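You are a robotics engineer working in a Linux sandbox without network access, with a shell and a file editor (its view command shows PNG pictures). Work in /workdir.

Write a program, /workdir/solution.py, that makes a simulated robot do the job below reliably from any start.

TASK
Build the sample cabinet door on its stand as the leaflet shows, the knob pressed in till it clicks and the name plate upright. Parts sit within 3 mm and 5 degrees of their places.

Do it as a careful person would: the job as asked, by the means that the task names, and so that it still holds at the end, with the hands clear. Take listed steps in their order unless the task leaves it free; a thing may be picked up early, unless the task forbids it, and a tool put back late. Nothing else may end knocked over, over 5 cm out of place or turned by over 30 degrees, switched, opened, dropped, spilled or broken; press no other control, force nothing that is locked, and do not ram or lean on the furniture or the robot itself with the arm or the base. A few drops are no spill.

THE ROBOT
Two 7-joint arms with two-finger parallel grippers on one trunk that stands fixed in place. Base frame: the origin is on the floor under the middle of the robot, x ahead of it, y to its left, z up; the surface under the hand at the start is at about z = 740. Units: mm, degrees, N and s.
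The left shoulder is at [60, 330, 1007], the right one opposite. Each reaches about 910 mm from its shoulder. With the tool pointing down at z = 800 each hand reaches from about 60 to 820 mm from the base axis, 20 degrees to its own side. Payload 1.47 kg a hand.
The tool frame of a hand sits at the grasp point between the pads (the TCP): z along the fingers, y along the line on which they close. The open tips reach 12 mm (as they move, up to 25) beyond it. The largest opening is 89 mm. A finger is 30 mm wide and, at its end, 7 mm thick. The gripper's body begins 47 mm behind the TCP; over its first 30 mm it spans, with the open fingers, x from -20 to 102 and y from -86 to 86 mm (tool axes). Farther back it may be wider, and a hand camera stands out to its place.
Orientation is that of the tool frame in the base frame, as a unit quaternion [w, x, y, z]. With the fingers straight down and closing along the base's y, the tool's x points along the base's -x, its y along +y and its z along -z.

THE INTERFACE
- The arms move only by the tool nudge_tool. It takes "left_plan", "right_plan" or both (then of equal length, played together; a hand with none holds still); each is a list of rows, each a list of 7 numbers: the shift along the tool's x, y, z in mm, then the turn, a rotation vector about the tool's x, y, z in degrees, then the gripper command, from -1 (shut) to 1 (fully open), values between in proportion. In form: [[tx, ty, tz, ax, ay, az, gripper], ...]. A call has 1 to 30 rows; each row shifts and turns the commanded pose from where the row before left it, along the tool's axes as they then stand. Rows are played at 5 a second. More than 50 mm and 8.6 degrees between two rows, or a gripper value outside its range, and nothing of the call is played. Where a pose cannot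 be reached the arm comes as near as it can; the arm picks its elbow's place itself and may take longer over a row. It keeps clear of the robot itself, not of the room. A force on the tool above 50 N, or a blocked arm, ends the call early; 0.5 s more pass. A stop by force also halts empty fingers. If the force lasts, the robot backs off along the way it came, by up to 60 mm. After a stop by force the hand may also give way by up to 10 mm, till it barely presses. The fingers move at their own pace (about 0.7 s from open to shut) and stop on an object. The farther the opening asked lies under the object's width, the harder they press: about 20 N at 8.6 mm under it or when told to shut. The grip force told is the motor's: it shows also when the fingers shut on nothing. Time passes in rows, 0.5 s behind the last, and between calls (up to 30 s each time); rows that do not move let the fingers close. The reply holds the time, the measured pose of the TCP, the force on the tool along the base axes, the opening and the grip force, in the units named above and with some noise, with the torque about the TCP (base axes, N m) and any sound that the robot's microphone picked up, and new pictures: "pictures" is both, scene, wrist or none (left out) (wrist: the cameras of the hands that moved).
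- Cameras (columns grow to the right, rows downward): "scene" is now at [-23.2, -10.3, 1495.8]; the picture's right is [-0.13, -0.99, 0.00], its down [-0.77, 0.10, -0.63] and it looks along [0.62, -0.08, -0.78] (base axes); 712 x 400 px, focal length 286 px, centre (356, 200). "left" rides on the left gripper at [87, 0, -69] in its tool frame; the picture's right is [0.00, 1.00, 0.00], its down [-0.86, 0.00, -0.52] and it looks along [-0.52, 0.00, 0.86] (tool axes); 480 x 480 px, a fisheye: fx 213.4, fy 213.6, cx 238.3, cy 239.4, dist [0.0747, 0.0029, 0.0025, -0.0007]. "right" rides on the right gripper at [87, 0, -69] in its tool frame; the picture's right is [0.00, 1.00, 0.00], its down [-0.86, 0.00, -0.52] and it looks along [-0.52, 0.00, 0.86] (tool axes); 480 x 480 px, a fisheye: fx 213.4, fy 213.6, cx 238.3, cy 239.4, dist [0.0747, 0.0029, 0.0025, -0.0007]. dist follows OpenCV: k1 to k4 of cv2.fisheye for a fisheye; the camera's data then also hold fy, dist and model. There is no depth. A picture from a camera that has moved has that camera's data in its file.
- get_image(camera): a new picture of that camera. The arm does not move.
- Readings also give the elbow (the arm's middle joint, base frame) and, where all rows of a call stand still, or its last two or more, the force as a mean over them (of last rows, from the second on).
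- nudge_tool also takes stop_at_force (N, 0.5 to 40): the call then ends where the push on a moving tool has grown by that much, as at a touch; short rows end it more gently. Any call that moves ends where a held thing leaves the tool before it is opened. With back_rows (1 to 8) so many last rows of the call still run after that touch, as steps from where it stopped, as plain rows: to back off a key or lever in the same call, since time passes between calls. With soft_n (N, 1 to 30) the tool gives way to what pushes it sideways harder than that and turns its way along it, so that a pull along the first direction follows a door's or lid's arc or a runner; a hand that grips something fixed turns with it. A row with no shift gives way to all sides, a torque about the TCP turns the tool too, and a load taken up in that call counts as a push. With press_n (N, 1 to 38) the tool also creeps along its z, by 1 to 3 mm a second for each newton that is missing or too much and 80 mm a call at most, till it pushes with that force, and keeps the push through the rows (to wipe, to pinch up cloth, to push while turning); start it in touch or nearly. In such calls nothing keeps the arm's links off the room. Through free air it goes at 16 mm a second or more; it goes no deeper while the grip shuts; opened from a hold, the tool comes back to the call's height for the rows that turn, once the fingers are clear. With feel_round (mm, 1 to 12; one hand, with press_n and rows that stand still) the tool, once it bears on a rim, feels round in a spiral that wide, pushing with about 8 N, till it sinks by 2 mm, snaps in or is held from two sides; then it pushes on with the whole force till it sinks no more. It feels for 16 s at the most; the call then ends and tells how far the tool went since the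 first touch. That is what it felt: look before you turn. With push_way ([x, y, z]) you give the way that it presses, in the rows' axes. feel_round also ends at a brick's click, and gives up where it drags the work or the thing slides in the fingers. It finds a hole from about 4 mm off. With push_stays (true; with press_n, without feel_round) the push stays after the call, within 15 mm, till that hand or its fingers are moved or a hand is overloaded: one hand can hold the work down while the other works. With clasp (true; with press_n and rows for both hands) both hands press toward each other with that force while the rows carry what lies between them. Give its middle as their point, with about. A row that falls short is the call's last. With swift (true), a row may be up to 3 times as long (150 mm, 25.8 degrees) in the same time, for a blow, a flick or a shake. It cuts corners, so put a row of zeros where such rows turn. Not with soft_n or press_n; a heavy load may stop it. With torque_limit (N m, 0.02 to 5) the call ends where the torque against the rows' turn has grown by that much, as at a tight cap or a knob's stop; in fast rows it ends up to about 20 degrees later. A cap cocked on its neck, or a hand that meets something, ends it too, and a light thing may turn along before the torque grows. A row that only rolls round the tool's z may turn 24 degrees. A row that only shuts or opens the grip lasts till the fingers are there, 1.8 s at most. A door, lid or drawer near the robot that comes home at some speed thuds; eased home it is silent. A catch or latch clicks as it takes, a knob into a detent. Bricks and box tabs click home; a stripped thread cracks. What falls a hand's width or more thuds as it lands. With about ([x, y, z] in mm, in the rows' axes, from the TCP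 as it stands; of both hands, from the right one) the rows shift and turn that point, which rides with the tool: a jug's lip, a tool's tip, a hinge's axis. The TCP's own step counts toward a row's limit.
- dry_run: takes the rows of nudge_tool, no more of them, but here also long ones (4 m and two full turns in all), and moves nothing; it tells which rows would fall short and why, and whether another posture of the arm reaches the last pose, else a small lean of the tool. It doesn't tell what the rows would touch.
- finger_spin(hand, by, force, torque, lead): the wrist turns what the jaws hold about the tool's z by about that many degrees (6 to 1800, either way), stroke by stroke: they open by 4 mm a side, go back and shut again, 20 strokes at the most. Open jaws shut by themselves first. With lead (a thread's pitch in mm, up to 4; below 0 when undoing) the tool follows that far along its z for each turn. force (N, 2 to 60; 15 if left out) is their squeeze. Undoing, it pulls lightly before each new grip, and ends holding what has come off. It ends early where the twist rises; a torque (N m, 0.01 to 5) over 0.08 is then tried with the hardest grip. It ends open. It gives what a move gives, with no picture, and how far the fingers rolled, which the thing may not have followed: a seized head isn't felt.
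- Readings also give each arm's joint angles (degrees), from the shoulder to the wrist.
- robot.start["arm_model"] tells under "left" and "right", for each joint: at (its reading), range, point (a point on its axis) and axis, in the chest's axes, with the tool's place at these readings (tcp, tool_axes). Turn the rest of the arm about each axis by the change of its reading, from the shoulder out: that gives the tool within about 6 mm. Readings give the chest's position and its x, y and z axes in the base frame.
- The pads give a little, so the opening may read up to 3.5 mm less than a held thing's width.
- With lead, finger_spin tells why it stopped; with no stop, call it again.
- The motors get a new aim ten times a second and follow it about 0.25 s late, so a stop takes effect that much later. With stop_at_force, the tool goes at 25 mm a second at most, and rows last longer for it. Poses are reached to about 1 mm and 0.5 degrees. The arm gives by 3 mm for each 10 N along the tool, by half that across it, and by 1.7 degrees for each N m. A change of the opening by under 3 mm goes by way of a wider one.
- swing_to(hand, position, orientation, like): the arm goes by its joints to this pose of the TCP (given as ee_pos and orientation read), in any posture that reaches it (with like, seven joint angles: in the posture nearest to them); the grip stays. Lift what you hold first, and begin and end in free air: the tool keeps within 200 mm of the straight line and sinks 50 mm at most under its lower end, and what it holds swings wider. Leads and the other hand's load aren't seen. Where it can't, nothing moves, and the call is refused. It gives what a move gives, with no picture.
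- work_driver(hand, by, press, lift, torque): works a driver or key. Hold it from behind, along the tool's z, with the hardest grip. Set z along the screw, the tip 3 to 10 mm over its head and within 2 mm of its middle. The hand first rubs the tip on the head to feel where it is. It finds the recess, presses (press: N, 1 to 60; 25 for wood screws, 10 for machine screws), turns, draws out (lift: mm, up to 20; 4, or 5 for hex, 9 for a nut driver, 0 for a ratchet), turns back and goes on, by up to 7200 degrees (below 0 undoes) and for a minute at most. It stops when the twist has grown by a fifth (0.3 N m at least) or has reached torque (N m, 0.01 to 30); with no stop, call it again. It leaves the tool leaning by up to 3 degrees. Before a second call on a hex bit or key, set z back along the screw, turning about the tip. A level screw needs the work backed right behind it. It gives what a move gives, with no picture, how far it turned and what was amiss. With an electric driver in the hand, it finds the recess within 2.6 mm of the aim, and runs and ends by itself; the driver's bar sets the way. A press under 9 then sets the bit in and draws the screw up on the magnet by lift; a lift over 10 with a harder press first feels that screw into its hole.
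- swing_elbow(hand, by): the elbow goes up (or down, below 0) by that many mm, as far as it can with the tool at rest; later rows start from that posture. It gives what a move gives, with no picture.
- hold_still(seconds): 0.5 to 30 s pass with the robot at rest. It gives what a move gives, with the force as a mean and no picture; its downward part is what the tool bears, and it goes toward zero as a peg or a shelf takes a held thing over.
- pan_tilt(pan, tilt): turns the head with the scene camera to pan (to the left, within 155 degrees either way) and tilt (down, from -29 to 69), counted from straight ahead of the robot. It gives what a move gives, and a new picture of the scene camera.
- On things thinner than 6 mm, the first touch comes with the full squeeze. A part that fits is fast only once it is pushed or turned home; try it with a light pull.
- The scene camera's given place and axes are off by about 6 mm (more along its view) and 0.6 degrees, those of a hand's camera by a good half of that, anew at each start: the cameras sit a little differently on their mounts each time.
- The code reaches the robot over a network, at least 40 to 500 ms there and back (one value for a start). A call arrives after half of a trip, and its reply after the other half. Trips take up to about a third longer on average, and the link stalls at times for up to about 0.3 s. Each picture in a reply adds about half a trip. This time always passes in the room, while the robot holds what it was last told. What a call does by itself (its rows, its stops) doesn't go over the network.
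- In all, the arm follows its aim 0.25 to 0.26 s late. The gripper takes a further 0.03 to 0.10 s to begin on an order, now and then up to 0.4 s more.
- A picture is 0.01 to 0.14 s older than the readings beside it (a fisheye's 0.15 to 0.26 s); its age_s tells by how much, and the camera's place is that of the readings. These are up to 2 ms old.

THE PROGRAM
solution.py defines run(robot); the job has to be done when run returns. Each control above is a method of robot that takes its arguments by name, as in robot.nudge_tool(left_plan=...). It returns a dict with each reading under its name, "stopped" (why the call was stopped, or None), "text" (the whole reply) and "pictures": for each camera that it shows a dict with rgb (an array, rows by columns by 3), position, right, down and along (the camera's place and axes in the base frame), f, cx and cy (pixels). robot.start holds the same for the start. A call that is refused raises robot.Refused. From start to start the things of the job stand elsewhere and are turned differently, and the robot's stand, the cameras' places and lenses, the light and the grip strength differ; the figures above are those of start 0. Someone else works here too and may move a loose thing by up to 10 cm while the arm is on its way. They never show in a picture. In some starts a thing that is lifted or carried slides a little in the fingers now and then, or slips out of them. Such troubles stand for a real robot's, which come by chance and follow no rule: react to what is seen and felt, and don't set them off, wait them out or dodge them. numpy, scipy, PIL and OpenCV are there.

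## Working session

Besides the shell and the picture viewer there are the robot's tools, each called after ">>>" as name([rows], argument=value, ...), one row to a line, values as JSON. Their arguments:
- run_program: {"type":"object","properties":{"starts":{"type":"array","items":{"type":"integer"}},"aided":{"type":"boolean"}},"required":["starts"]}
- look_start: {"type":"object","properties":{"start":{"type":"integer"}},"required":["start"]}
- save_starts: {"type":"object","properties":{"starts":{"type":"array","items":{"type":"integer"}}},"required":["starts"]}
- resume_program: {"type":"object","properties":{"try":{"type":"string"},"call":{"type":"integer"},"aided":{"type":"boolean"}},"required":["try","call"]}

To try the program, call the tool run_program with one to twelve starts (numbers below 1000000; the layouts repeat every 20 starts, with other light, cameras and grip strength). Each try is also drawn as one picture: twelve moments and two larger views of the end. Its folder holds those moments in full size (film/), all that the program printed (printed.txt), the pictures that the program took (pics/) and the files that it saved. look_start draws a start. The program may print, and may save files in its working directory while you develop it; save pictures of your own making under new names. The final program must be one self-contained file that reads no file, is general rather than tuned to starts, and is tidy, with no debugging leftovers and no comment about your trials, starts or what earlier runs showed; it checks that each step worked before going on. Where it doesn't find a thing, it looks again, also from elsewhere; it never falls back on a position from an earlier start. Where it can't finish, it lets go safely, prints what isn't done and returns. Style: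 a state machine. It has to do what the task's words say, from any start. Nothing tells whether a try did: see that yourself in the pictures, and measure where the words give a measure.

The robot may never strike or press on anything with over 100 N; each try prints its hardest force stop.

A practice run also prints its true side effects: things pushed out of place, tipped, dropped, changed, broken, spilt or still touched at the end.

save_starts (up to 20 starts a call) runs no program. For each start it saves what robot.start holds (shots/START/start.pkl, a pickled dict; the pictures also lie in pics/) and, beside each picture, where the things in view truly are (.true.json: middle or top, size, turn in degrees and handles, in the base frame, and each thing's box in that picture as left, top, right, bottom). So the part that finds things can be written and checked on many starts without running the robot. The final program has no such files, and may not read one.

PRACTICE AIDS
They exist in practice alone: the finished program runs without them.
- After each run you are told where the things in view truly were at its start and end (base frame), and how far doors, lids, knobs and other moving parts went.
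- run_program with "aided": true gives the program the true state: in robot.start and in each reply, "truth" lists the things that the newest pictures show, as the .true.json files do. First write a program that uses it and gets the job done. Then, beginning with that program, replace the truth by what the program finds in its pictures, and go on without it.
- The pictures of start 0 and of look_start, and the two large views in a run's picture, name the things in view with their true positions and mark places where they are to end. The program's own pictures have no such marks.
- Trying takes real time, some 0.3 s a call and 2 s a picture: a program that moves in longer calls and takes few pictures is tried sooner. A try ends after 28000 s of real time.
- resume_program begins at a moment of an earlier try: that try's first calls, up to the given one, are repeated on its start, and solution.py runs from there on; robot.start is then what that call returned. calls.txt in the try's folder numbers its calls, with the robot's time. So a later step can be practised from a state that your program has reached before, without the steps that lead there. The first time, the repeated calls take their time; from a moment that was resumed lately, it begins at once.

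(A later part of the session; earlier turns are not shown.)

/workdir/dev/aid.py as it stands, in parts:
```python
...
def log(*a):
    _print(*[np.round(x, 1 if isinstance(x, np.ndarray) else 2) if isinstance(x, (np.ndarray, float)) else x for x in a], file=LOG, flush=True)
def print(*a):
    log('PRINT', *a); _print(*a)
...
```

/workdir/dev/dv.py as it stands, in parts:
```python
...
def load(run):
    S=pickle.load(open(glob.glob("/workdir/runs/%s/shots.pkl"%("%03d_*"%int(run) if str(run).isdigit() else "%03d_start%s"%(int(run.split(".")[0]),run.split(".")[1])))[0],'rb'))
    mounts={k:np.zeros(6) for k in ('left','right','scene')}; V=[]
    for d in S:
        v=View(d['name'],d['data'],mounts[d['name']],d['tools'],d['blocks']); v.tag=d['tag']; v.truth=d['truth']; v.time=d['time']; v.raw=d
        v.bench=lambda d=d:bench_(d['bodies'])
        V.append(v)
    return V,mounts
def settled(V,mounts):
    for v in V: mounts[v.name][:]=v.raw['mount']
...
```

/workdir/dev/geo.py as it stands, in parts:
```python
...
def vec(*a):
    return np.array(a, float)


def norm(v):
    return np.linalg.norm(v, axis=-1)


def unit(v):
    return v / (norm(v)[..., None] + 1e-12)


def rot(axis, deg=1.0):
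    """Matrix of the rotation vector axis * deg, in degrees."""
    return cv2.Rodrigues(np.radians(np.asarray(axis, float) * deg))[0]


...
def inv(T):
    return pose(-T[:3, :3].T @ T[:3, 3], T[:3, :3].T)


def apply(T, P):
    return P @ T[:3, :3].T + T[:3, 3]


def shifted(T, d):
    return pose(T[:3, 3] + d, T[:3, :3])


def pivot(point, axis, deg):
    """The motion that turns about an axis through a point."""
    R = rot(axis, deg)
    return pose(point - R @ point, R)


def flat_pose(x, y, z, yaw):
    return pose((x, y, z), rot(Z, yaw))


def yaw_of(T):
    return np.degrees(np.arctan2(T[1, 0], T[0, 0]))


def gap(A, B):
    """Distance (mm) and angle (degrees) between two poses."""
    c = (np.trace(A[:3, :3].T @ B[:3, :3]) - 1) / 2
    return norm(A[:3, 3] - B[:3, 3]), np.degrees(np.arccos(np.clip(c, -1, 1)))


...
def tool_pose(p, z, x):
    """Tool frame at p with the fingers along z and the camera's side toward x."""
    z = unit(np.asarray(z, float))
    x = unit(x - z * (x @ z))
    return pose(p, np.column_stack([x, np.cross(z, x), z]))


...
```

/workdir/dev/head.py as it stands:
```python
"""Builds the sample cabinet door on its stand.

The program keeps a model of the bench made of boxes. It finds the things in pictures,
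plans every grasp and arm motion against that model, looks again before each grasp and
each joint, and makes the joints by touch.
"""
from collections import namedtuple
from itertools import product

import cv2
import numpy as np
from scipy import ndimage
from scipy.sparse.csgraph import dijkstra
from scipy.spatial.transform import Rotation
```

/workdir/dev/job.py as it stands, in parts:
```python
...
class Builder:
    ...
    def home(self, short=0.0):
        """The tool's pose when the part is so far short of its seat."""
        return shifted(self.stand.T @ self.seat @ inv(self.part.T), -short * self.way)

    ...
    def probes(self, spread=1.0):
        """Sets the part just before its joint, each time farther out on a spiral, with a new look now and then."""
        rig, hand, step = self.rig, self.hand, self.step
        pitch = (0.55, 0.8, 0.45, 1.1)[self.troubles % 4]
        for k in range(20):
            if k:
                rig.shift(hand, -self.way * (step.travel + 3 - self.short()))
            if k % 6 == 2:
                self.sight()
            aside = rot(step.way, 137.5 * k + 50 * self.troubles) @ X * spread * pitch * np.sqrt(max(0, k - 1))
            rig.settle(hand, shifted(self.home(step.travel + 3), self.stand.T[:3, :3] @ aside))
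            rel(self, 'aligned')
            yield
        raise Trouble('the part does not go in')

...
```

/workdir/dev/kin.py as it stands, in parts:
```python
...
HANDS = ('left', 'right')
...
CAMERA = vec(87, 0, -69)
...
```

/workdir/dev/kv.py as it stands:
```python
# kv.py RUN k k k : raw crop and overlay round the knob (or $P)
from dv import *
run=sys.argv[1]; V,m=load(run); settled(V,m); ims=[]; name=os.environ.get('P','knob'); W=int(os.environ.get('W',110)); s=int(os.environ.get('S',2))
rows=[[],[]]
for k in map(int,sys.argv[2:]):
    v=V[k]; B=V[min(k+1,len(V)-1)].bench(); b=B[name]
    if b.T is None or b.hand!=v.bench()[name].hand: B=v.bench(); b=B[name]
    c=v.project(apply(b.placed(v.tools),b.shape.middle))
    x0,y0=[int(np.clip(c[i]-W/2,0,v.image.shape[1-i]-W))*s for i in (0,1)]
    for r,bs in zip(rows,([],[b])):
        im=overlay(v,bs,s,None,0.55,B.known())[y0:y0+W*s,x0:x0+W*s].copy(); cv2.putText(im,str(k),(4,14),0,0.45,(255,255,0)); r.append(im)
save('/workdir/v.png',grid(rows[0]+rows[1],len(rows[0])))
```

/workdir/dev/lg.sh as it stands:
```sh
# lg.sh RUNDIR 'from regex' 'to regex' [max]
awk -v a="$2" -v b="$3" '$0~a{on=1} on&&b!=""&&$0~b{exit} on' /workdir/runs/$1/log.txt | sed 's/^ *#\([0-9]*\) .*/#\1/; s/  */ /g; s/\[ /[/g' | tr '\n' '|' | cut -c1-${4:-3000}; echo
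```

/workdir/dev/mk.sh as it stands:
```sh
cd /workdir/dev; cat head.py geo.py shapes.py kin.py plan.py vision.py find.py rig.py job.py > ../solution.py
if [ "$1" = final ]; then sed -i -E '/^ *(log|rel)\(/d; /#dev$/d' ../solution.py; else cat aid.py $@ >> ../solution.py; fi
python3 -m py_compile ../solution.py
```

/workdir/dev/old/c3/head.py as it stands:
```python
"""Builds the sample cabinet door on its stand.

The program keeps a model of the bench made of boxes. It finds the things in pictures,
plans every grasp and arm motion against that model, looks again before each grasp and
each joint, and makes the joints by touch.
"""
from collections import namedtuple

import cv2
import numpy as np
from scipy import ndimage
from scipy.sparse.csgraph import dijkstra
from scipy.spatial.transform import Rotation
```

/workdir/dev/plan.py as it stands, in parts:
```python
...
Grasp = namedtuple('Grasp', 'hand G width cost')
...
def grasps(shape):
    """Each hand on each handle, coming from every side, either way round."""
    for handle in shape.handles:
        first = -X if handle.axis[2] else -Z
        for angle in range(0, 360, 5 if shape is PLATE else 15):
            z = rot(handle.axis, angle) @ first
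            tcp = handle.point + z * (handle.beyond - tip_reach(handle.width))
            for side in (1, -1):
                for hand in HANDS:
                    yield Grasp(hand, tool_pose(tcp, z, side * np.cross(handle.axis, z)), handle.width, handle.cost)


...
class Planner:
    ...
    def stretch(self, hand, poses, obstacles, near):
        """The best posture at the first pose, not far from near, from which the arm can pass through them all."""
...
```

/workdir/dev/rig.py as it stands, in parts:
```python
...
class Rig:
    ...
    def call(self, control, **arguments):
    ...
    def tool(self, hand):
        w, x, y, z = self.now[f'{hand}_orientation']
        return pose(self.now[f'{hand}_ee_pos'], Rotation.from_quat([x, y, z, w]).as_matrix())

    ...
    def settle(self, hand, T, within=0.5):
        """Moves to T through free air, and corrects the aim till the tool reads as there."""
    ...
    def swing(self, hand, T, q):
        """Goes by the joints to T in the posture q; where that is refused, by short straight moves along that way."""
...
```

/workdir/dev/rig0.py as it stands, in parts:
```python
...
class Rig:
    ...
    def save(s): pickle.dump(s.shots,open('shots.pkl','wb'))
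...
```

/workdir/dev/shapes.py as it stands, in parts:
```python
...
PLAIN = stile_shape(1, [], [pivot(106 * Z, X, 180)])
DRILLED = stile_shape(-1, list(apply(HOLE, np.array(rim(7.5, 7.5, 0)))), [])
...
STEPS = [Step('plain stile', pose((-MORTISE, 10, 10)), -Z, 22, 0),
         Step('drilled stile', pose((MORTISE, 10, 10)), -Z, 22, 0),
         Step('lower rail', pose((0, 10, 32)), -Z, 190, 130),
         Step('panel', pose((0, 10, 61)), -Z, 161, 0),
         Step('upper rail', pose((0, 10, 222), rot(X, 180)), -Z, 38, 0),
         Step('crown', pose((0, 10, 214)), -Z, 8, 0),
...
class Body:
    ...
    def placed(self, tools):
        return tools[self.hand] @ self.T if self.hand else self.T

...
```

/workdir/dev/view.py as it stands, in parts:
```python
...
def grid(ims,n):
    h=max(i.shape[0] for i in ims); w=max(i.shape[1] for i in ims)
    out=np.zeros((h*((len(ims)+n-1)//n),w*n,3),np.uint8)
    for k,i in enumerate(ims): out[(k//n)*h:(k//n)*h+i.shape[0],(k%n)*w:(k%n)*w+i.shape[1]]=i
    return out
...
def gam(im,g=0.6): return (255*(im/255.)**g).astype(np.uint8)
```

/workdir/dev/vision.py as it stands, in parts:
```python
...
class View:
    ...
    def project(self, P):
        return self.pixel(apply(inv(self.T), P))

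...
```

View /workdir/runs/030_start54/film.png

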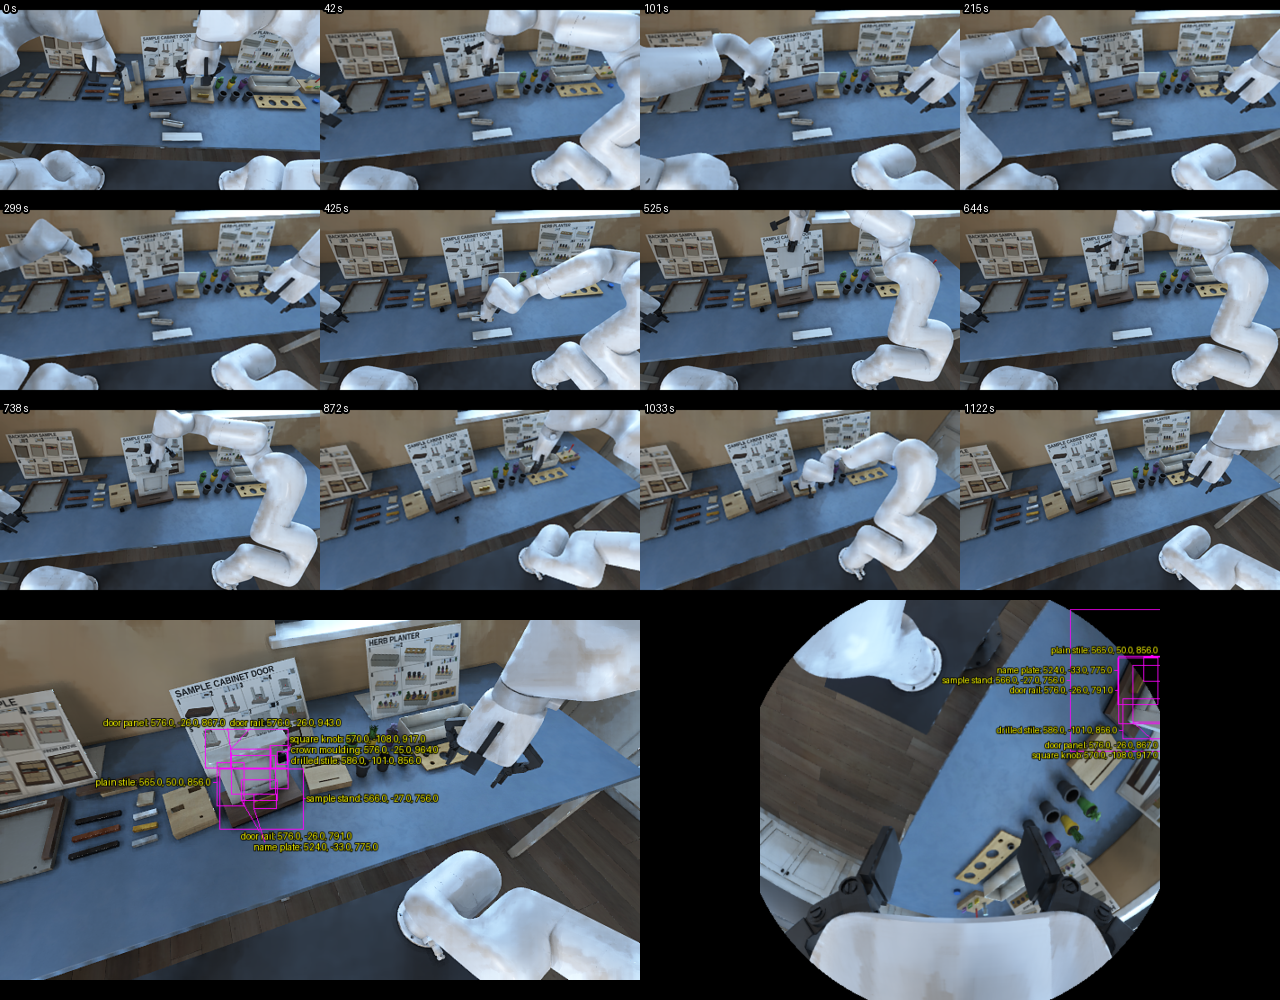

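```bash
cd /workdir/dev; cat > t22.py <<'E'
# t22.py RUN 'our name' 'true name' k0 k1: held part and stand, estimate minus truth, in the true stand's frame
from dv import *
run,name,tn=sys.argv[1:4]; V,m=load(run); settled(V,m)
st=[t for v in V for t in v.truth if t['name']=='sample stand'][-1]; S=flat_pose(*st['centre'][:2],740,st['yaw'])
for k in range(int(sys.argv[4]),int(sys.argv[5])):
    v=V[k]; c=[t for t in v.truth if t['name']==tn]
    if not c or (v.name!='scene' and V[k+1].name=='scene' and any(t['name']==tn for t in V[k+1].truth)): continue
    B=V[k+(2 if V[k+1].name=='scene' else 1)].bench(); b=B[name]
    if b.T is None or not b.hand: continue
    T=b.placed(v.tools); D=inv(S)@B['stand'].T
    print(k,v.tag.split('/')[-2:],'part',(S[:3,:3].T@(apply(T,b.shape.middle)-c[0]['centre'])).round(1),'axis',np.degrees(S[:3,:3].T@T[:3,2])[:2].round(1),'yaw %.1f'%((yaw_of(T)-c[0]['yaw']+90)%180-90),'true tilt',c[0]['tilt'],'stand',D[:2,3].round(1),round(yaw_of(D),1))
E
python3 t22.py 30.55 'plain stile' 'plain stile' 17 100 | awk 'NR<8||NR%4==0' | cut -c1-150; sh lg.sh 030_start55 '== plain' '== drilled' 100000 | tail -c 1200; python3 t22.py 30.58 crown 'crown moulding' 62 80 | cut -c1-150; P='plain stile' S=2 W=200 python3 kv.py 30.55 16 17 21 22
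```

```text
18 ['lift', 'sight'] part [0.2 0.4 0.4] axis [ 0.4 -0.2] yaw 0.1 true tilt 90 stand [-0.1  1.1] -0.2
20 ['align', 'sight'] part [ 5.2  0.  -1.1] axis [-1.2 -0.3] yaw 0.1 true tilt 90 stand [ 0.5 -0.1] -0.0
22 ['align', 'sight'] part [ 5.6 -0.1 -1.3] axis [-0.2 -0. ] yaw -0.1 true tilt 90 stand [ 0.4 -0.2] 0.0
24 ['probes', 'sight'] part [ 5.   0.5 -1.1] axis [ 0.1 -0. ] yaw 0.2 true tilt 90 stand [ 0.4 -0.2] 0.0
26 ['probes', 'sight'] part [ 5.3  0.4 -1.2] axis [-0.  0.] yaw 0.0 true tilt 90 stand [ 0.4 -0.2] 0.0
28 ['probes', 'sight'] part [ 5.   0.7 -1.1] axis [ 0.1 -0.1] yaw 0.1 true tilt 90 stand [ 0.4 -0.2] 0.0
30 ['align', 'sight'] part [ 4.2  0.7 -1.1] axis [ 0.1 -0.2] yaw 0.1 true tilt 90 stand [ 0.8 -0.1] 0.1
32 ['align', 'sight'] part [ 4.5  0.7 -1.8] axis [-0.   0.1] yaw 0.1 true tilt 90 stand [0.5 0. ] -0.1
40 ['align', 'sight'] part [ 4.3  0.2 -1.2] axis [ 0.1 -0.1] yaw 0.0 true tilt 90 stand [-0.4 -0.4] -0.3
48 ['probes', 'sight'] part [4.2 0.4 0.9] axis [-0.5  0.2] yaw -0.0 true tilt 90 stand [ 0.5 -0.3] -0.0
56 ['probes', 'sight'] part [3.1 0.6 0.3] axis [0.1 0.2] yaw 0.3 true tilt 90 stand [ 0.5 -0.5] 0.1
64 ['probes', 'sight'] part [ 4.1  0.8 -2.1] axis [-0.1 -0.2] yaw -0.5 true tilt 90 stand [ 0.5 -0.3] -0.1
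72 ['align', 'sight'] part [ 3.7  0.7 -1.9] axis [-0.1  0.3] yaw -0.3 true tilt 90 stand [ 0.4 -0.5] -0.1
80 ['align', 'sight'] part [ 2.7 -0.4 -1.3] axis [0.1 0.3] yaw 0.3 true tilt 90 stand [ 0.5 -0.3] -0.2
 [0. 0.1 -0.1] 0.77 73.49 73.49 | door [0.2 0.1] -0.07 0.43 3.74|#81|#82| held [0.1 0.2 0.1] [-0.2 -0.1 -0. ] 0.75 71.14 71.14 | door [-0.3 0.2] 0.05 0.49 8.71| aligned [0.7 0.1 24.8] [-0.3, -1.2, -0.9]| entered [-0.2 0.3 20.5] [-0.7, -0.6, 0.6]| aligned [-0.4 0.4 25.5] [0.0, 0.6, -1.0]| entered [-0.1 -0.9 21.1] [0.1, -0.5, 0.7]|#83|#84| held [0.1 0.1 -0.1] [0. -0.1 -0. ] 0.79 72.13 72.13 | aligned [-0.5 1.5 24.5] [0.1, -0.4, -1.1]| entered [-0.8 1.2 20.8] [0.0, 0.4, 0.3]| aligned [1. 0.9 25.2] [1.0, -0.1, 0.3]| entered [-0.2 -0.7 21.1] [1.4, -0.4, -0.4]| aligned [-0.3 -1.3 23.8] [1.2, -0.4, -0.5]| entered [-1.1 -1.1 21. ] [-0.5, 0.1, -0.2]| aligned [-0.6 2.9 26. ] [0.1, 0.2, -0.9]| entered [-1. 2.8 21.1] [-0.2, -0.6, 1.0]| aligned [0.8 -1.4 25.3] [-0.8, 1.0, -0.7]| entered [1.6 -2. 21.1] [-0.4, -0.5, 0.3]| aligned [-0.6 0.8 24.1] [0.4, -0.5, -0.2]| entered [-2. 0.1 20.7] [-0.6, 0.1, -0.1]|#85|#86| held [0.3 0.1 -0.2] [-0.1 0.2 0.1] 0.79 71.9 71.9 | aligned [1.9 -0.2 25. ] [-0.9, 0.4, -1.0]| entered [2.8 0.9 10.8] [-0.2, -0.3, -1.3]| on [2.7 0.7 1. ] [-0.8, -1.6, -1.2]| on [2.5 0.8 0.8] [-0.4, -0.4, -1.4]| pressed [0.4 -0.5 -1.2] [-0.3, -1.2, 12.4]|#87| sits 1.56 0.15 0.78 60.85|

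63 ['lift', 'sight'] part [-0.1  0.2 -0.8] axis [-0.2 -0.5] yaw 0.1 true tilt 0 stand [0.7 1.1] -0.3
65 ['align', 'sight'] part [ 0.3  0.9 -0.2] axis [-0.4  0.3] yaw -0.3 true tilt 1 stand [0.7 1.1] -0.3
66 ['align'] part [ 0.7  0.5 -0.5] axis [-0.4  0.3] yaw -0.3 true tilt 1 stand [0.  1.7] -0.9
68 ['align', 'sight'] part [ 1.   0.4 -0.3] axis [ 0.  -0.2] yaw 0.3 true tilt 0 stand [0.  1.7] -0.9
70 ['probes', 'sight'] part [0.7 0.4 0.3] axis [ 0.1 -0.2] yaw 0.3 true tilt 0 stand [0.  1.7] -0.9
72 ['probes', 'sight'] part [0.9 1.  0.1] axis [ 0.  -0.1] yaw -0.2 true tilt 0 stand [0.  1.7] -0.9
74 ['probes', 'sight'] part [ 0.4  0.9 -0.1] axis [ 0.2 -0.1] yaw 0.2 true tilt 0 stand [0.  1.7] -0.9
76 ['align', 'sight'] part [ 0.3  0.6 -0.3] axis [0.2 0.1] yaw 0.2 true tilt 0 stand [0.  1.7] -0.9
77 ['align'] part [ 1.1  0.8 -0.4] axis [0.2 0.1] yaw 0.2 true tilt 0 stand [0.4 1.5] -0.2
```

View /workdir/v.png

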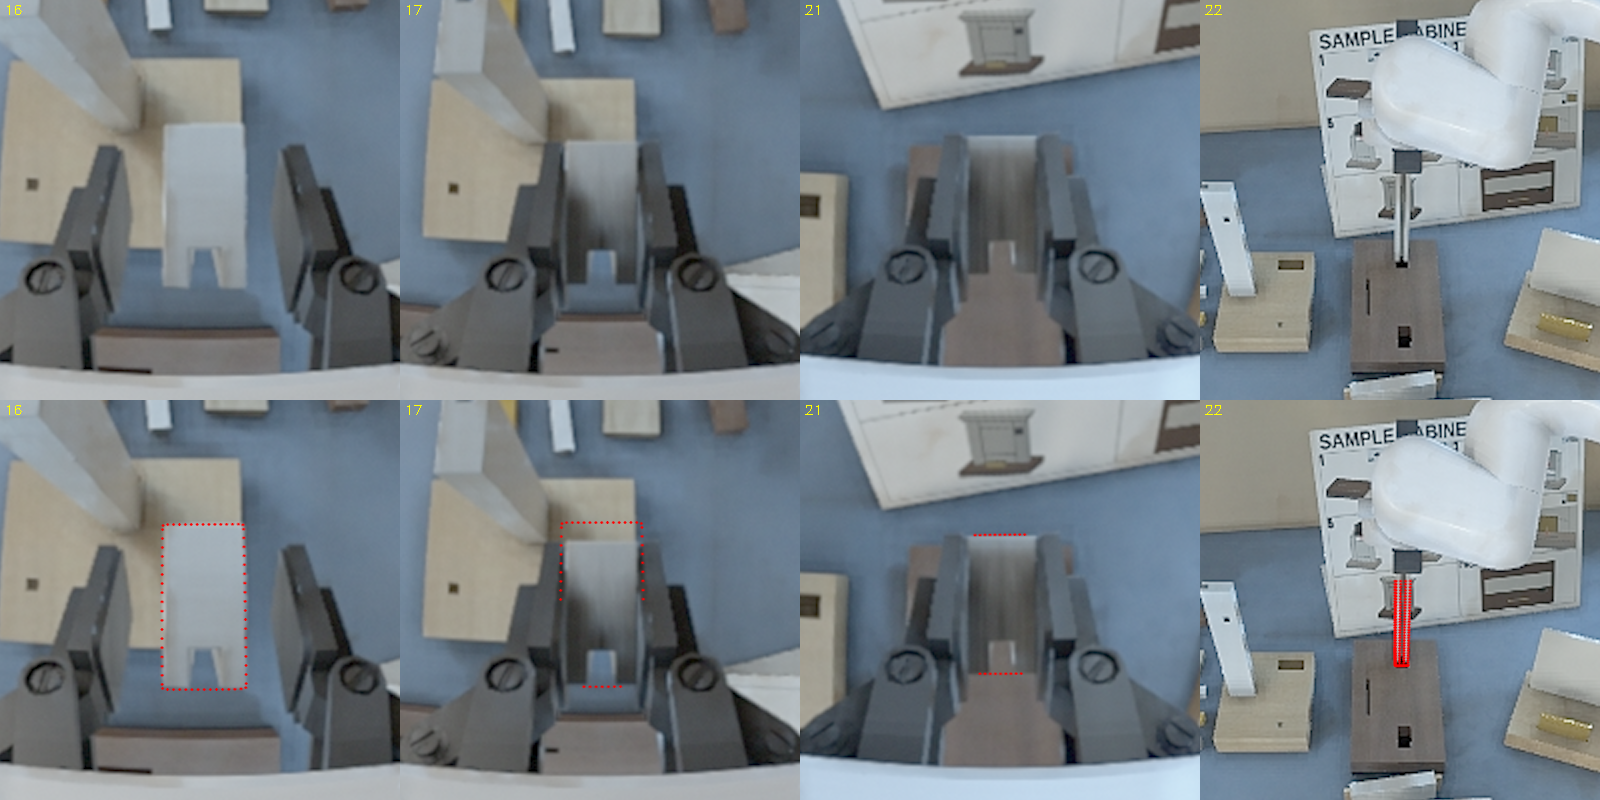

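```bash
cd /workdir/runs; grep -H "lost its load" 0*/log.txt | cut -c1-100; echo; for d in 02[3-9]_* 030_*; do [ -f $d/log.txt ] && awk -v d=$d '/^==/{p=$2} /SLID/{gsub(/[\[\]]/,""); printf "%s:%s(%.0f,%.0f|%.0f) ",(n++?"":d " "),p,$2,$4,$6} END{if(n)print ""}' $d/log.txt; done; ls -d 02[0-9]_* 030_* | wc -l; grep -h "^== .*stile" 02[468]_*/log.txt 030_*/log.txt | awk '{print $4,$5,$8,$9,$10}' | tr -d '[]' | awk '{printf "%s %d/%d\n",$2,$(NF-1)+0,$NF+0}' | sort | uniq -c
```

```text
023_start20/log.txt:PRINT lower rail: the right hand lost its load
024_start34/log.txt:PRINT upper rail: the left hand lost its load
024_start34/log.txt:PRINT crown: the right hand lost its load
030_start54/log.txt:PRINT knob: the left hand lost its load

023_start20 :panel(-1,4|2) :upper(-0,4|0) :knob(-4,2|-0) :name(2,6|-1) 
023_start26 :crown(1,-0|-1) :knob(2,0|-0) 
023_start32 :plain(-3,-0|0) 
023_start34 :lower(-3,13|0) :upper(-2,13|-2) :upper(-1,6|2) :crown(1,5|-0) :knob(-0,0|-0) :knob(-4,6|-0) :knob(1,1|0) 
024_start32 :plain(-2,2|0) :knob(2,-0|2) 
024_start34 :name(-0,6|-1) 
024_start35 :plain(-1,1|1) :crown(0,1|-0) :name(0,1|-2) 
025_start32 :name(1,0|-3) 
026_start27 :plain(-2,1|-0) 
026_start28 :knob(2,2|-5) :knob(2,0|-1) :knob(1,2|-12) :knob(-0,1|-14) 
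026_start29 :panel(1,-0|0) :crown(0,2|-0) 
026_start30 :panel(1,0|0) 
026_start36 :upper(-1,-0|1) :crown(-1,0|-0) :knob(-2,-1|-3) 
028_start22 :panel(1,-0|0) :crown(0,0|-0) 
028_start24 :name(-1,1|1) 
028_start25 :plain(-1,1|0) :plain(-2,2|0) :crown(0,1|-0) 
028_start37 :panel(0,5|1) :upper(-2,12|0) :upper(-1,4|0) :name(-0,1|-1) 
028_start39 :name(2,0|-0) 
028_start43 :plain(0,2|3) :drilled(1,5|0) 
030_start45 :plain(1,4|0) :crown(0,6|-0) 
030_start52 :plain(2,1|-0) 
030_start54 :drilled(0,6|0) :crown(-0,1|-0) 
030_start55 :plain(-3,14|-0) :plain(-1,5|-1) :lower(-1,0|0) :crown(0,7|-3) 
030_start59 :plain(2,1|-0) :crown(0,1|0) 
38
      8 19 0/0
     16 19 15/0
     24 19 30/0
      2 19 45/0
      2 38 30/0
```

```bash
cd /workdir/dev; cat > ed.py <<'E'
def sub(f,a,b):
    s=open(f).read(); assert s.count(a)==1,(f,a,s.count(a)); open(f,'w').write(s.replace(a,b))
E
python3 - <<'E'
from ed import sub
sub('plan.py','''    """Each hand on each handle, coming from every side, either way round."""''','''    """Each hand on each handle, coming from every side, either way round. A stile should not be seen end-on."""''')
sub('plan.py','''            for side in (1, -1):
                for hand in HANDS:
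                    yield Grasp(hand, tool_pose(tcp, z, side * np.cross(handle.axis, z)), handle.width, handle.cost)
''','''            for side, hand in product((1, -1), HANDS):
                G = tool_pose(tcp, z, side * np.cross(handle.axis, z))
                end_on = shape in (PLAIN, DRILLED) and norm(apply(G, CAMERA)[:2]) < 30
                yield Grasp(hand, G, handle.width, handle.cost + 5 * end_on)
''')
sub('job.py','''        """Sets the part just before its joint, each time farther out on a spiral, with a new look now and then."""
        rig, hand, step = self.rig, self.hand, self.step
        pitch = (0.55, 0.8, 0.45, 1.1)[self.troubles % 4]
''','''        """Sets the part just before its joint, again and again, with a new look now and then.

        The places lie on a spiral; in every third round, on the line along which the part can swivel in the fingers.
        """
        rig, hand, step = self.rig, self.hand, self.step
        pitch, joint = (0.55, 0.8, 0.45, 1.1)[self.troubles % 4], (self.stand.T @ self.seat)[:3, 3]
''')
sub('job.py','''            aside = rot(step.way, 137.5 * k + 50 * self.troubles) @ X * spread * pitch * np.sqrt(max(0, k - 1))
            rig.settle(hand, shifted(self.home(step.travel + 3), self.stand.T[:3, :3] @ aside))
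''','''            out = np.sqrt(max(0, k - 1))
            aside = self.stand.T[:3, :3] @ (rot(step.way, 137.5 * k + 50 * self.troubles) @ X * spread * pitch * out)
            if self.troubles % 3 == 2:
                aside = unit(np.cross(self.way, rig.aims[hand][:3, 1])) * 0.6 * k * (-1) ** k
            twist = pivot(joint, self.way, 0.15 * out * np.sin(1.7 * k))
            rig.settle(hand, shifted(twist @ self.home(step.travel + 3), aside))
''')
E
export OMP_NUM_THREADS=1 ONLY=stile; (timeout 570 python3 t2.py 0 1 2 3 4 5 7 8 9 > a.txt 2>&1 &) ; timeout 570 python3 t2.py 10 11 12 13 14 15 16 17 18 19 > b.txt 2>&1; sleep 3; cat a.txt b.txt; grep "^== .*stile" ../runs/024_start35/log.txt ../runs/030_start55/log.txt
```

```text
0 plain l19/45 6.7 l30/30 | drill r19/45 7.5 l30/30
1 plain l19/45 4.3 l0/0 | drill l19/45 2.3 l0/0
2 plain l19/45 3.7 l15/15 | drill l19/45 7.1 l30/30
3 plain l19/45 5.2 l30/30 | drill r19/45 7.3 l30/30
4 plain r19/45 6.6 l30/30 | drill r19/45 6.6 l30/30
5 plain r19/45 6.4 l30/30 | drill l19/45 4.3 l15/15
7 plain r19/45 10.1 l30/30 | drill l19/45 5.2 l0/0
8 plain l19/45 2.3 l0/0 | drill l19/45 5.7 l30/30
9 plain r19/45 7.5 l15/15 | drill r19/45 8.0 l15/15
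10 plain l19/45 3.9 l15/15 | drill r19/45 5.7 l30/30
11 plain r19/45 6.3 l30/30 | drill r19/45 6.3 l30/30
12 plain r19/45 6.3 l30/30 | drill l19/45 5.5 l15/15
13 plain l19/45 4.4 l15/15 | drill r19/45 6.0 l30/30
14 plain l19/45 4.2 l15/15 | drill l19/45 6.6 l30/30
15 plain r19/45 12.1 l45/45 | drill l38/64 6.8 l30/30
16 plain r19/45 6.2 l30/30 | drill r19/45 6.1 l30/30
17 plain r19/45 5.6 l30/30 | drill r19/45 6.5 l30/30
18 plain r19/45 5.2 l0/0 | drill r19/45 4.8 l0/0
19 plain r19/45 5.0 l15/15 | drill l19/45 3.5 l15/15
../runs/024_start35/log.txt:== plain stile right 19 12.08 lean [45. 45.] 0.0 22 fence 2 t 175.2
../runs/024_start35/log.txt:== drilled stile left 38 6.74 lean [30. 30.] 0.0 22 fence 2 t 331.3
../runs/030_start55/log.txt:== plain stile right 19 11.46 lean [45. 45.] 0.0 22 fence 2 t 173.6
../runs/030_start55/log.txt:== drilled stile left 38 6.85 lean [30. 30.] 0.0 22 fence 2 t 1436.1
```

```bash
cd /workdir/dev; for r in 023_start20 024_start34 030_start54; do grep -B7 -A1 "lost its load" ../runs/$r/log.txt | cut -c1-170; echo; done; python3 - <<'E'
from dv import *
V,m=load('30.54')
for k in (73,74,75,76,81):
    print(k,V[k].time,V[k].tools['left'][:3,3].round(),[(t['centre'],t['tilt']) for t in V[k].truth if 'knob' in t['name']])
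E
awk '$2>805 && $2<825' ../runs/030_start54/calls.txt
```

```text
   sits 0.92 0.3 0.9 56.95
== lower rail right 19 7.36 lean [15. 15.] 91.57 190 fence 2 t 297.9
     #31 right 312.4
  seen 0.84 0.1 0.91 145.78
     #32 right 318.4
  seen 0.23 0.09 0.8 139.63
  grip 18.9 26.8
PRINT lower rail: the right hand lost its load
     #33 scene 333.1

     #67 left 606.2
  seen 0.37 0.13 0.89 81.82
  grip 18.8 28.1
     #68 left 613.4
     #69 scene 614.6
  held [0.4 0.1 0. ] [ 0.1  0.4 -0.1] 0.89 64.26 64.26 
   ! swing_to 619.4 {'stopped': 'stopped (left hand): the held thing left the tool; the commanded pose is now the measured one', 'stopped (left hand)': 'the held thing le
PRINT upper rail: the left hand lost its load
   ! swing_to 620.5 {'stopped': 'stopped (left hand): the held thing left the tool; the commanded pose is now the measured one', 'stopped (left hand)': 'the held thing le
--
     #91 right 817.0
  seen 0.33 0.13 0.85 92.0
  grip 44.8 28.3
     #92 right 824.4
     #93 scene 825.6
  held [0.5 0.7 0.8] [-0.2 -0.3 -0.2] 0.9 74.21 74.21 
   ! swing_to 830.5 {'stopped': 'stopped (right hand): the held thing left the tool; the commanded pose is now the measured one', 'heard': 'thud', 'stopped (right hand)':
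PRINT crown: the right hand lost its load
     #94 scene 835.5

     #73 left 797.5
  seen 1.04 0.29 0.71 65.81
  free [0.0, 0.05, 0.23]
  grip 25.9 28.2
     #74 left 807.8
  held [-0.3 -0.  -0.4] 0.67 [25, 25, 17]
   ! swing_to 818.0 {'stopped': 'stopped (left hand): the held thing left the tool; the commanded pose is now the measured one', 'heard': 'thud', 'stopped (left hand)': '
PRINT knob: the left hand lost its load
     #75 scene 826.7

73 797.5 [471. 178. 771.] [([485.0, 180.0, 750.0], 73)]
74 807.8 [470. 177. 815.] [([484.0, 179.0, 794.0], 73)]
75 826.7 [ 231.  429. 1100.] [([400.0, -30.0, 750.0], 73)]
76 836.6 [ 440.   20. 1050.] [([400.0, -30.0, 750.0], 73)]
81 904.9 [ 230.  430. 1100.] [([400.0, -30.0, 750.0], 73)]
375 806.5 s nudge_tool
376 807.8 s hold_still
377 808.0 s get_image
378 811.1 s swing_to
379 812.8 s swing_to
380 814.4 s swing_to
381 816.0 s swing_to
382 818.0 s swing_to
383 819.3 s nudge_tool
384 821.0 s swing_to
385 823.5 s swing_to
```

```bash
cd /workdir/dev; cat > e11.py <<'E'

def experiment(b):
    """practice only: lets each listed part fall once in the middle of its carry"""
    drop = set(DROP); rig = b.rig; swing = rig.swing
    if ONLY: b.todo = [s for s in STEPS if s.part in ONLY]; b.early = [s for s in b.early if s.part in ONLY]
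    count = {}
    def swung(hand, T, q):
        swing(hand, T, q)
        name = b.todo and b.step.part
        if hand in rig.loads and name in drop:
            count[name] = count.get(name, 0) + 1
            last = gap(T, b.delivery.stretch.T)[0] < 1
            if count[name] >= 2 or last:
                drop.discard(name); log('DROP', name, rig.tool(hand)[:3, 3], last)
                for g in (0.9, -1.0): rig.robot.nudge_tool(**{hand + '_plan': [[0, 0, 0, 0, 0, 0, g]]})
                rig.call('hold_still', seconds=1)
    rig.swing = swung
    b.run()
E
cat > x5.py <<'E'
DROP = ('plain stile', 'drilled stile'); ONLY = ('plain stile', 'drilled stile')
E
sh mk.sh e11.py x5.py
```

```text
(no output)
```

>>> run_program(starts=[2,3,5,11], aided=true)

```text
start 2: the program ran to its end; ended at 930 s after 480 calls; force stops 0; side effects: none; picture: runs/031_start2/film.png
truly, at the start (base frame, mm): sample stand middle [498.0, -82.0, 756.0], turned -91.0 degrees; plain stile middle [578.0, 124.0, 854.0], turned -96.0 degrees; drilled stile middle [532.0, 195.0, 854.0], turned -96.0 degrees; door rail middle [362.0, -290.0, 759.0], turned -84.0 degrees; door rail middle [351.0, -45.0, 759.0], turned -75.0 degrees; door panel middle [524.0, -297.0, 814.0], turned -84.0 degrees; crown moulding middle [276.0, -142.0, 751.0], turned -92.0 degrees; name plate middle [450.0, -305.0, 773.0], turned -84.0 degrees; square knob middle [397.0, 183.0, 758.0], turned 136.0 degrees; stile holder middle [523.0, 163.0, 755.0], turned -96.0 degrees; slate strip middle [476.0, 287.0, 746.0], turned -87.0 degrees; amber strip middle [526.0, 287.0, 746.0], turned -94.0 degrees; pearl strip middle [576.0, 287.0, 746.0], turned -88.0 degrees; square stone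 tile middle [641.0, 287.0, 746.0], turned -96.0 degrees; black strip middle [491.0, 427.0, 746.0], turned -88.0 degrees; copper strip middle [551.0, 427.0, 746.0], turned -89.0 degrees
truly, at the end (base frame, mm): sample stand middle [498.0, -82.0, 756.0], turned -91.0 degrees; plain stile middle [510.0, -6.0, 856.0], turned -91.0 degrees; drilled stile middle [412.0, -211.0, 772.0], turned 96.0 degrees; door rail middle [364.0, -294.0, 759.0], turned -84.0 degrees; door rail middle [351.0, -45.0, 759.0], turned -75.0 degrees; door panel middle [524.0, -297.0, 814.0], turned -84.0 degrees; crown moulding middle [276.0, -142.0, 751.0], turned -92.0 degrees; name plate middle [450.0, -305.0, 773.0], turned -84.0 degrees; square knob middle [397.0, 183.0, 758.0], turned 136.0 degrees; wick cup middle [516.0, -436.0, 769.0], turned -90.0 degrees; black strip middle [491.0, 427.0, 746.0], turned -88.0 degrees; wick cup middle [516.0, -518.0, 769.0], turned -90.0 degrees
plain stile: the left hand lost its load
drilled stile: the left hand lost its load
drilled stile: the part is not to be seen
drilled stile: the part is not to be seen
drilled stile: the part is not to be seen
drilled stile: the part is not to be seen
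drilled stile: the part is not to be seen
drilled stile: no grasp serves
drilled stile: the part is not to be seen
drilled stile: the part is not to be seen
Not done: drilled stile

start 3: the program ran to its end; ended at 840 s after 444 calls; force stops 0; side effects: none; picture: runs/031_start3/film.png
truly, at the start (base frame, mm): sample stand middle [479.0, -129.0, 756.0], turned -99.0 degrees; plain stile middle [603.0, 66.0, 854.0], turned -91.0 degrees; drilled stile middle [552.0, 133.0, 854.0], turned -91.0 degrees; door rail middle [289.0, 45.0, 759.0], turned 103.0 degrees; door rail middle [365.0, -83.0, 759.0], turned -88.0 degrees; door panel middle [488.0, -356.0, 814.0], turned -96.0 degrees; crown moulding middle [274.0, -172.0, 751.0], turned 106.0 degrees; name plate middle [413.0, -349.0, 773.0], turned -96.0 degrees; square knob middle [392.0, 49.0, 758.0], turned -84.0 degrees; stile holder middle [546.0, 100.0, 755.0], turned -91.0 degrees; panel holder middle [453.0, -353.0, 754.0], turned -96.0 degrees; slate strip middle [476.0, 237.0, 746.0], turned -87.0 degrees; amber strip middle [526.0, 237.0, 746.0], turned -94.0 degrees; pearl strip middle [576.0, 237.0, 746.0], turned -88.0 degrees; square stone tile middle [641.0, 237.0, 746.0], turned -96.0 degrees; black strip middle [491.0, 377.0, 746.0], turned -88.0 degrees
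truly, at the end (base frame, mm): sample stand middle [479.0, -129.0, 756.0], turned -99.0 degrees; plain stile middle [389.0, -68.0, 787.0], turned -82.0 degrees; drilled stile middle [552.0, 133.0, 854.0], turned -91.0 degrees; door rail middle [289.0, 45.0, 759.0], turned 103.0 degrees; door rail middle [365.0, -83.0, 759.0], turned -88.0 degrees; door panel middle [488.0, -356.0, 814.0], turned -96.0 degrees; crown moulding middle [274.0, -172.0, 751.0], turned 106.0 degrees; name plate middle [413.0, -349.0, 773.0], turned -96.0 degrees; square knob middle [392.0, 49.0, 758.0], turned -84.0 degrees; panel holder middle [453.0, -353.0, 754.0], turned -96.0 degrees; wick cup middle [516.0, -486.0, 769.0], turned -90.0 degrees; black strip middle [491.0, 377.0, 746.0], turned -88.0 degrees
plain stile: the left hand lost its load
plain stile: the part is not to be seen
plain stile: the part is not to be seen
plain stile: the part is not to be seen
plain stile: the part is not to be seen
plain stile: no grasp serves
plain stile: the part is not to be seen
plain stile: the part is not to be seen
plain stile: the part is not to be seen
Not done: plain stile, drilled stile

start 5: the program ran to its end; ended at 852 s after 438 calls; force stops 0; side effects: none; picture: runs/031_start5/film.png
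truly, at the start (base frame, mm): sample stand middle [525.0, -122.0, 756.0], turned 100.0 degrees; plain stile middle [558.0, 87.0, 854.0], turned -90.0 degrees; drilled stile middle [505.0, 153.0, 854.0], turned -90.0 degrees; door rail middle [333.0, -301.0, 759.0], turned 77.0 degrees; door rail middle [367.0, -105.0, 759.0], turned -93.0 degrees; door panel middle [594.0, -350.0, 814.0], turned -78.0 degrees; crown moulding middle [261.0, -116.0, 751.0], turned -92.0 degrees; name plate middle [520.0, -366.0, 773.0], turned -78.0 degrees; square knob middle [361.0, -2.0, 758.0], turned -137.0 degrees; stile holder middle [500.0, 120.0, 755.0], turned -90.0 degrees; slate strip middle [476.0, 237.0, 746.0], turned -87.0 degrees; amber strip middle [526.0, 237.0, 746.0], turned -94.0 degrees; panel holder middle [559.0, -357.0, 754.0], turned -78.0 degrees; pearl strip middle [576.0, 237.0, 746.0], turned -88.0 degrees; wick cup middle [516.0, -486.0, 769.0], turned -90.0 degrees; black strip middle [491.0, 377.0, 746.0], turned -88.0 degrees
truly, at the end (base frame, mm): sample stand middle [525.0, -122.0, 756.0], turned 100.0 degrees; plain stile middle [415.0, -215.0, 779.0], turned -170.0 degrees; drilled stile middle [505.0, 153.0, 854.0], turned -90.0 degrees; door rail middle [333.0, -301.0, 759.0], turned 77.0 degrees; door rail middle [367.0, -105.0, 759.0], turned -93.0 degrees; door panel middle [594.0, -350.0, 814.0], turned -78.0 degrees; crown moulding middle [261.0, -116.0, 751.0], turned -92.0 degrees; name plate middle [520.0, -366.0, 773.0], turned -78.0 degrees; square knob middle [361.0, -2.0, 758.0], turned -137.0 degrees; wick cup middle [516.0, -486.0, 769.0], turned -90.0 degrees; black strip middle [491.0, 377.0, 746.0], turned -88.0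 degrees
plain stile: the right hand lost its load
plain stile: the part is not to be seen
plain stile: the part is not to be seen
plain stile: the part is not to be seen
plain stile: the part is not to be seen
plain stile: the part is not to be seen
plain stile: the part is not to be seen
plain stile: the part is not to be seen
plain stile: the part is not to be seen
Not done: plain stile, drilled stile

start 11: the program ran to its end; ended at 259 s after 130 calls; force stops 0; side effects: none; picture: runs/031_start11/film.png
truly, at the start (base frame, mm): sample stand middle [538.0, -181.0, 756.0], turned -91.0 degrees; plain stile middle [653.0, -2.0, 854.0], turned -89.0 degrees; drilled stile middle [599.0, 63.0, 854.0], turned -89.0 degrees; door rail middle [419.0, -10.0, 759.0], turned 3.0 degrees; door rail middle [418.0, -116.0, 759.0], turned -89.0 degrees; door panel middle [566.0, -411.0, 814.0], turned -90.0 degrees; crown moulding middle [328.0, -193.0, 751.0], turned -87.0 degrees; name plate middle [491.0, -410.0, 773.0], turned -90.0 degrees; square knob middle [467.0, 134.0, 750.0], turned 37.0 degrees; amber strip middle [471.0, 202.0, 746.0], turned -83.0 degrees; slate strip middle [526.0, 187.0, 746.0], turned -87.0 degrees; panel holder middle [531.0, -410.0, 754.0], turned -90.0 degrees; stile holder middle [595.0, 30.0, 755.0], turned -89.0 degrees; pearl strip middle [626.0, 187.0, 746.0], turned -88.0 degrees; black strip middle [541.0, 327.0, 746.0], turned -88.0 degrees
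truly, at the end (base frame, mm): sample stand middle [538.0, -181.0, 756.0], turned -91.0 degrees; plain stile middle [549.0, -105.0, 856.0], turned -91.0 degrees; drilled stile middle [547.0, -257.0, 856.0], turned -91.0 degrees; door rail middle [419.0, -10.0, 759.0], turned 3.0 degrees; door rail middle [418.0, -116.0, 759.0], turned -89.0 degrees; door panel middle [566.0, -411.0, 814.0], turned -90.0 degrees; crown moulding middle [328.0, -193.0, 751.0], turned -87.0 degrees; name plate middle [491.0, -410.0, 773.0], turned -90.0 degrees; square knob middle [467.0, 134.0, 750.0], turned 37.0 degrees
plain stile: the right hand lost its load
drilled stile: the right hand lost its load
The door is built.
```

```bash
cd /workdir/dev; for s in 2 3 5 11; do grep -E "DROP|^==|sits" ../runs/031_start$s/log.txt | cut -c1-110; echo; done; python3 - <<'E'
from dv import *
ims=[]
for run,name in (('31.2','drilled stile'),('31.3','plain stile'),('31.5','plain stile')):
    V,m=load(run); settled(V,m)
    t=[t for v in V for t in v.truth if t['name']==name][-1]; print(run,t)
    c=vec(*t['centre'])
    for cam in ('scene','hand'):
        v=min([v for v in V[-14:] if (v.name=='scene')==(cam=='scene')],key=lambda v:norm(v.project(c)-v.centre*(1,.8)))
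        u=v.project(c); W=200; x0,y0=[int(np.clip(u[i]-W/2,0,v.image.shape[1-i]-W)) for i in (0,1)]
        ims.append(cv2.resize(gam(v.image[y0:y0+W,x0:x0+W],0.7),None,fx=1.6,fy=1.6,interpolation=cv2.INTER_CUBIC))
save('/workdir/v.png',grid(ims[::2]+ims[1::2],3))
E
```

```text
== plain stile left 19 3.63 lean [15. 15.] 0.0 22 fence 2 t 118.6
DROP plain stile [509.8  -2.2 996.5] True
   sits 0.48 0.42 0.69 222.11
== drilled stile left 19 7.0 lean [30. 30.] 0.0 22 fence 2 t 218.4
DROP drilled stile [ 506.7 -151.4  995.5] True
   sits 0.62 0.9 0.19 303.29
   sits 1.1 1.11 0.2 304.01
   sits 0.73 1.06 0.2 303.55
   sits 1.01 0.87 0.19 303.79
   sits 1.59 0.95 0.21 310.44
   sits 1.69 0.98 0.19 303.83
   sits 1.43 1.06 0.19 306.47

== plain stile left 19 5.24 lean [30. 30.] 0.0 22 fence 2 t 112.2
DROP plain stile [505.1 -46.1 994.4] True
   sits 2.02 0.82 0.16 216.15
   sits 2.01 0.34 0.16 216.16
   sits 1.82 0.6 0.17 216.32
   sits 2.0 0.46 0.15 213.93
   sits 2.02 0.37 0.17 216.39
   sits 2.36 0.74 0.14 213.43
   sits 0.93 0.46 0.09 213.63

== plain stile right 19 6.45 lean [30. 30.] 0.0 22 fence 2 t 122.2
DROP plain stile [ 536.5 -191.8 1110.7] False
   sits 1.56 0.19 0.12 282.46
   sits 1.8 0.23 0.13 284.09
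   sits 2.17 0.33 0.11 284.79
   sits 1.43 0.37 0.13 283.68
   sits 1.83 0.29 0.13 283.87
   sits 1.58 0.35 0.12 285.62
   sits 2.04 0.13 0.13 282.89
   sits 1.69 0.36 0.14 283.87

== plain stile right 19 6.37 lean [30. 30.] 0.0 22 fence 2 t 116.8
DROP plain stile [ 547.9 -112.1  994.8] True
   sits 0.56 0.42 0.69 246.05
== drilled stile right 19 6.36 lean [30. 30.] 0.0 22 fence 2 t 198.8
DROP drilled stile [ 546.4 -263.5  995.3] True
   sits 0.57 0.2 0.74 276.99

31.2 {'name': 'drilled stile', 'centre': [412.0, -211.0, 772.0], 'size': [38.0, 212.0, 19.0], 'yaw': 96.0, 'tilt': 48, 'foot_top_z': [740.0, 804.0]}
31.3 {'name': 'plain stile', 'centre': [389.0, -68.0, 787.0], 'size': [38.0, 212.0, 19.0], 'yaw': -82.0, 'tilt': 177, 'foot_top_z': [772.0, 802.0]}
31.5 {'name': 'plain stile', 'centre': [415.0, -215.0, 779.0], 'size': [38.0, 212.0, 19.0], 'yaw': -170.0, 'tilt': 94, 'foot_top_z': [740.0, 818.0]}
```

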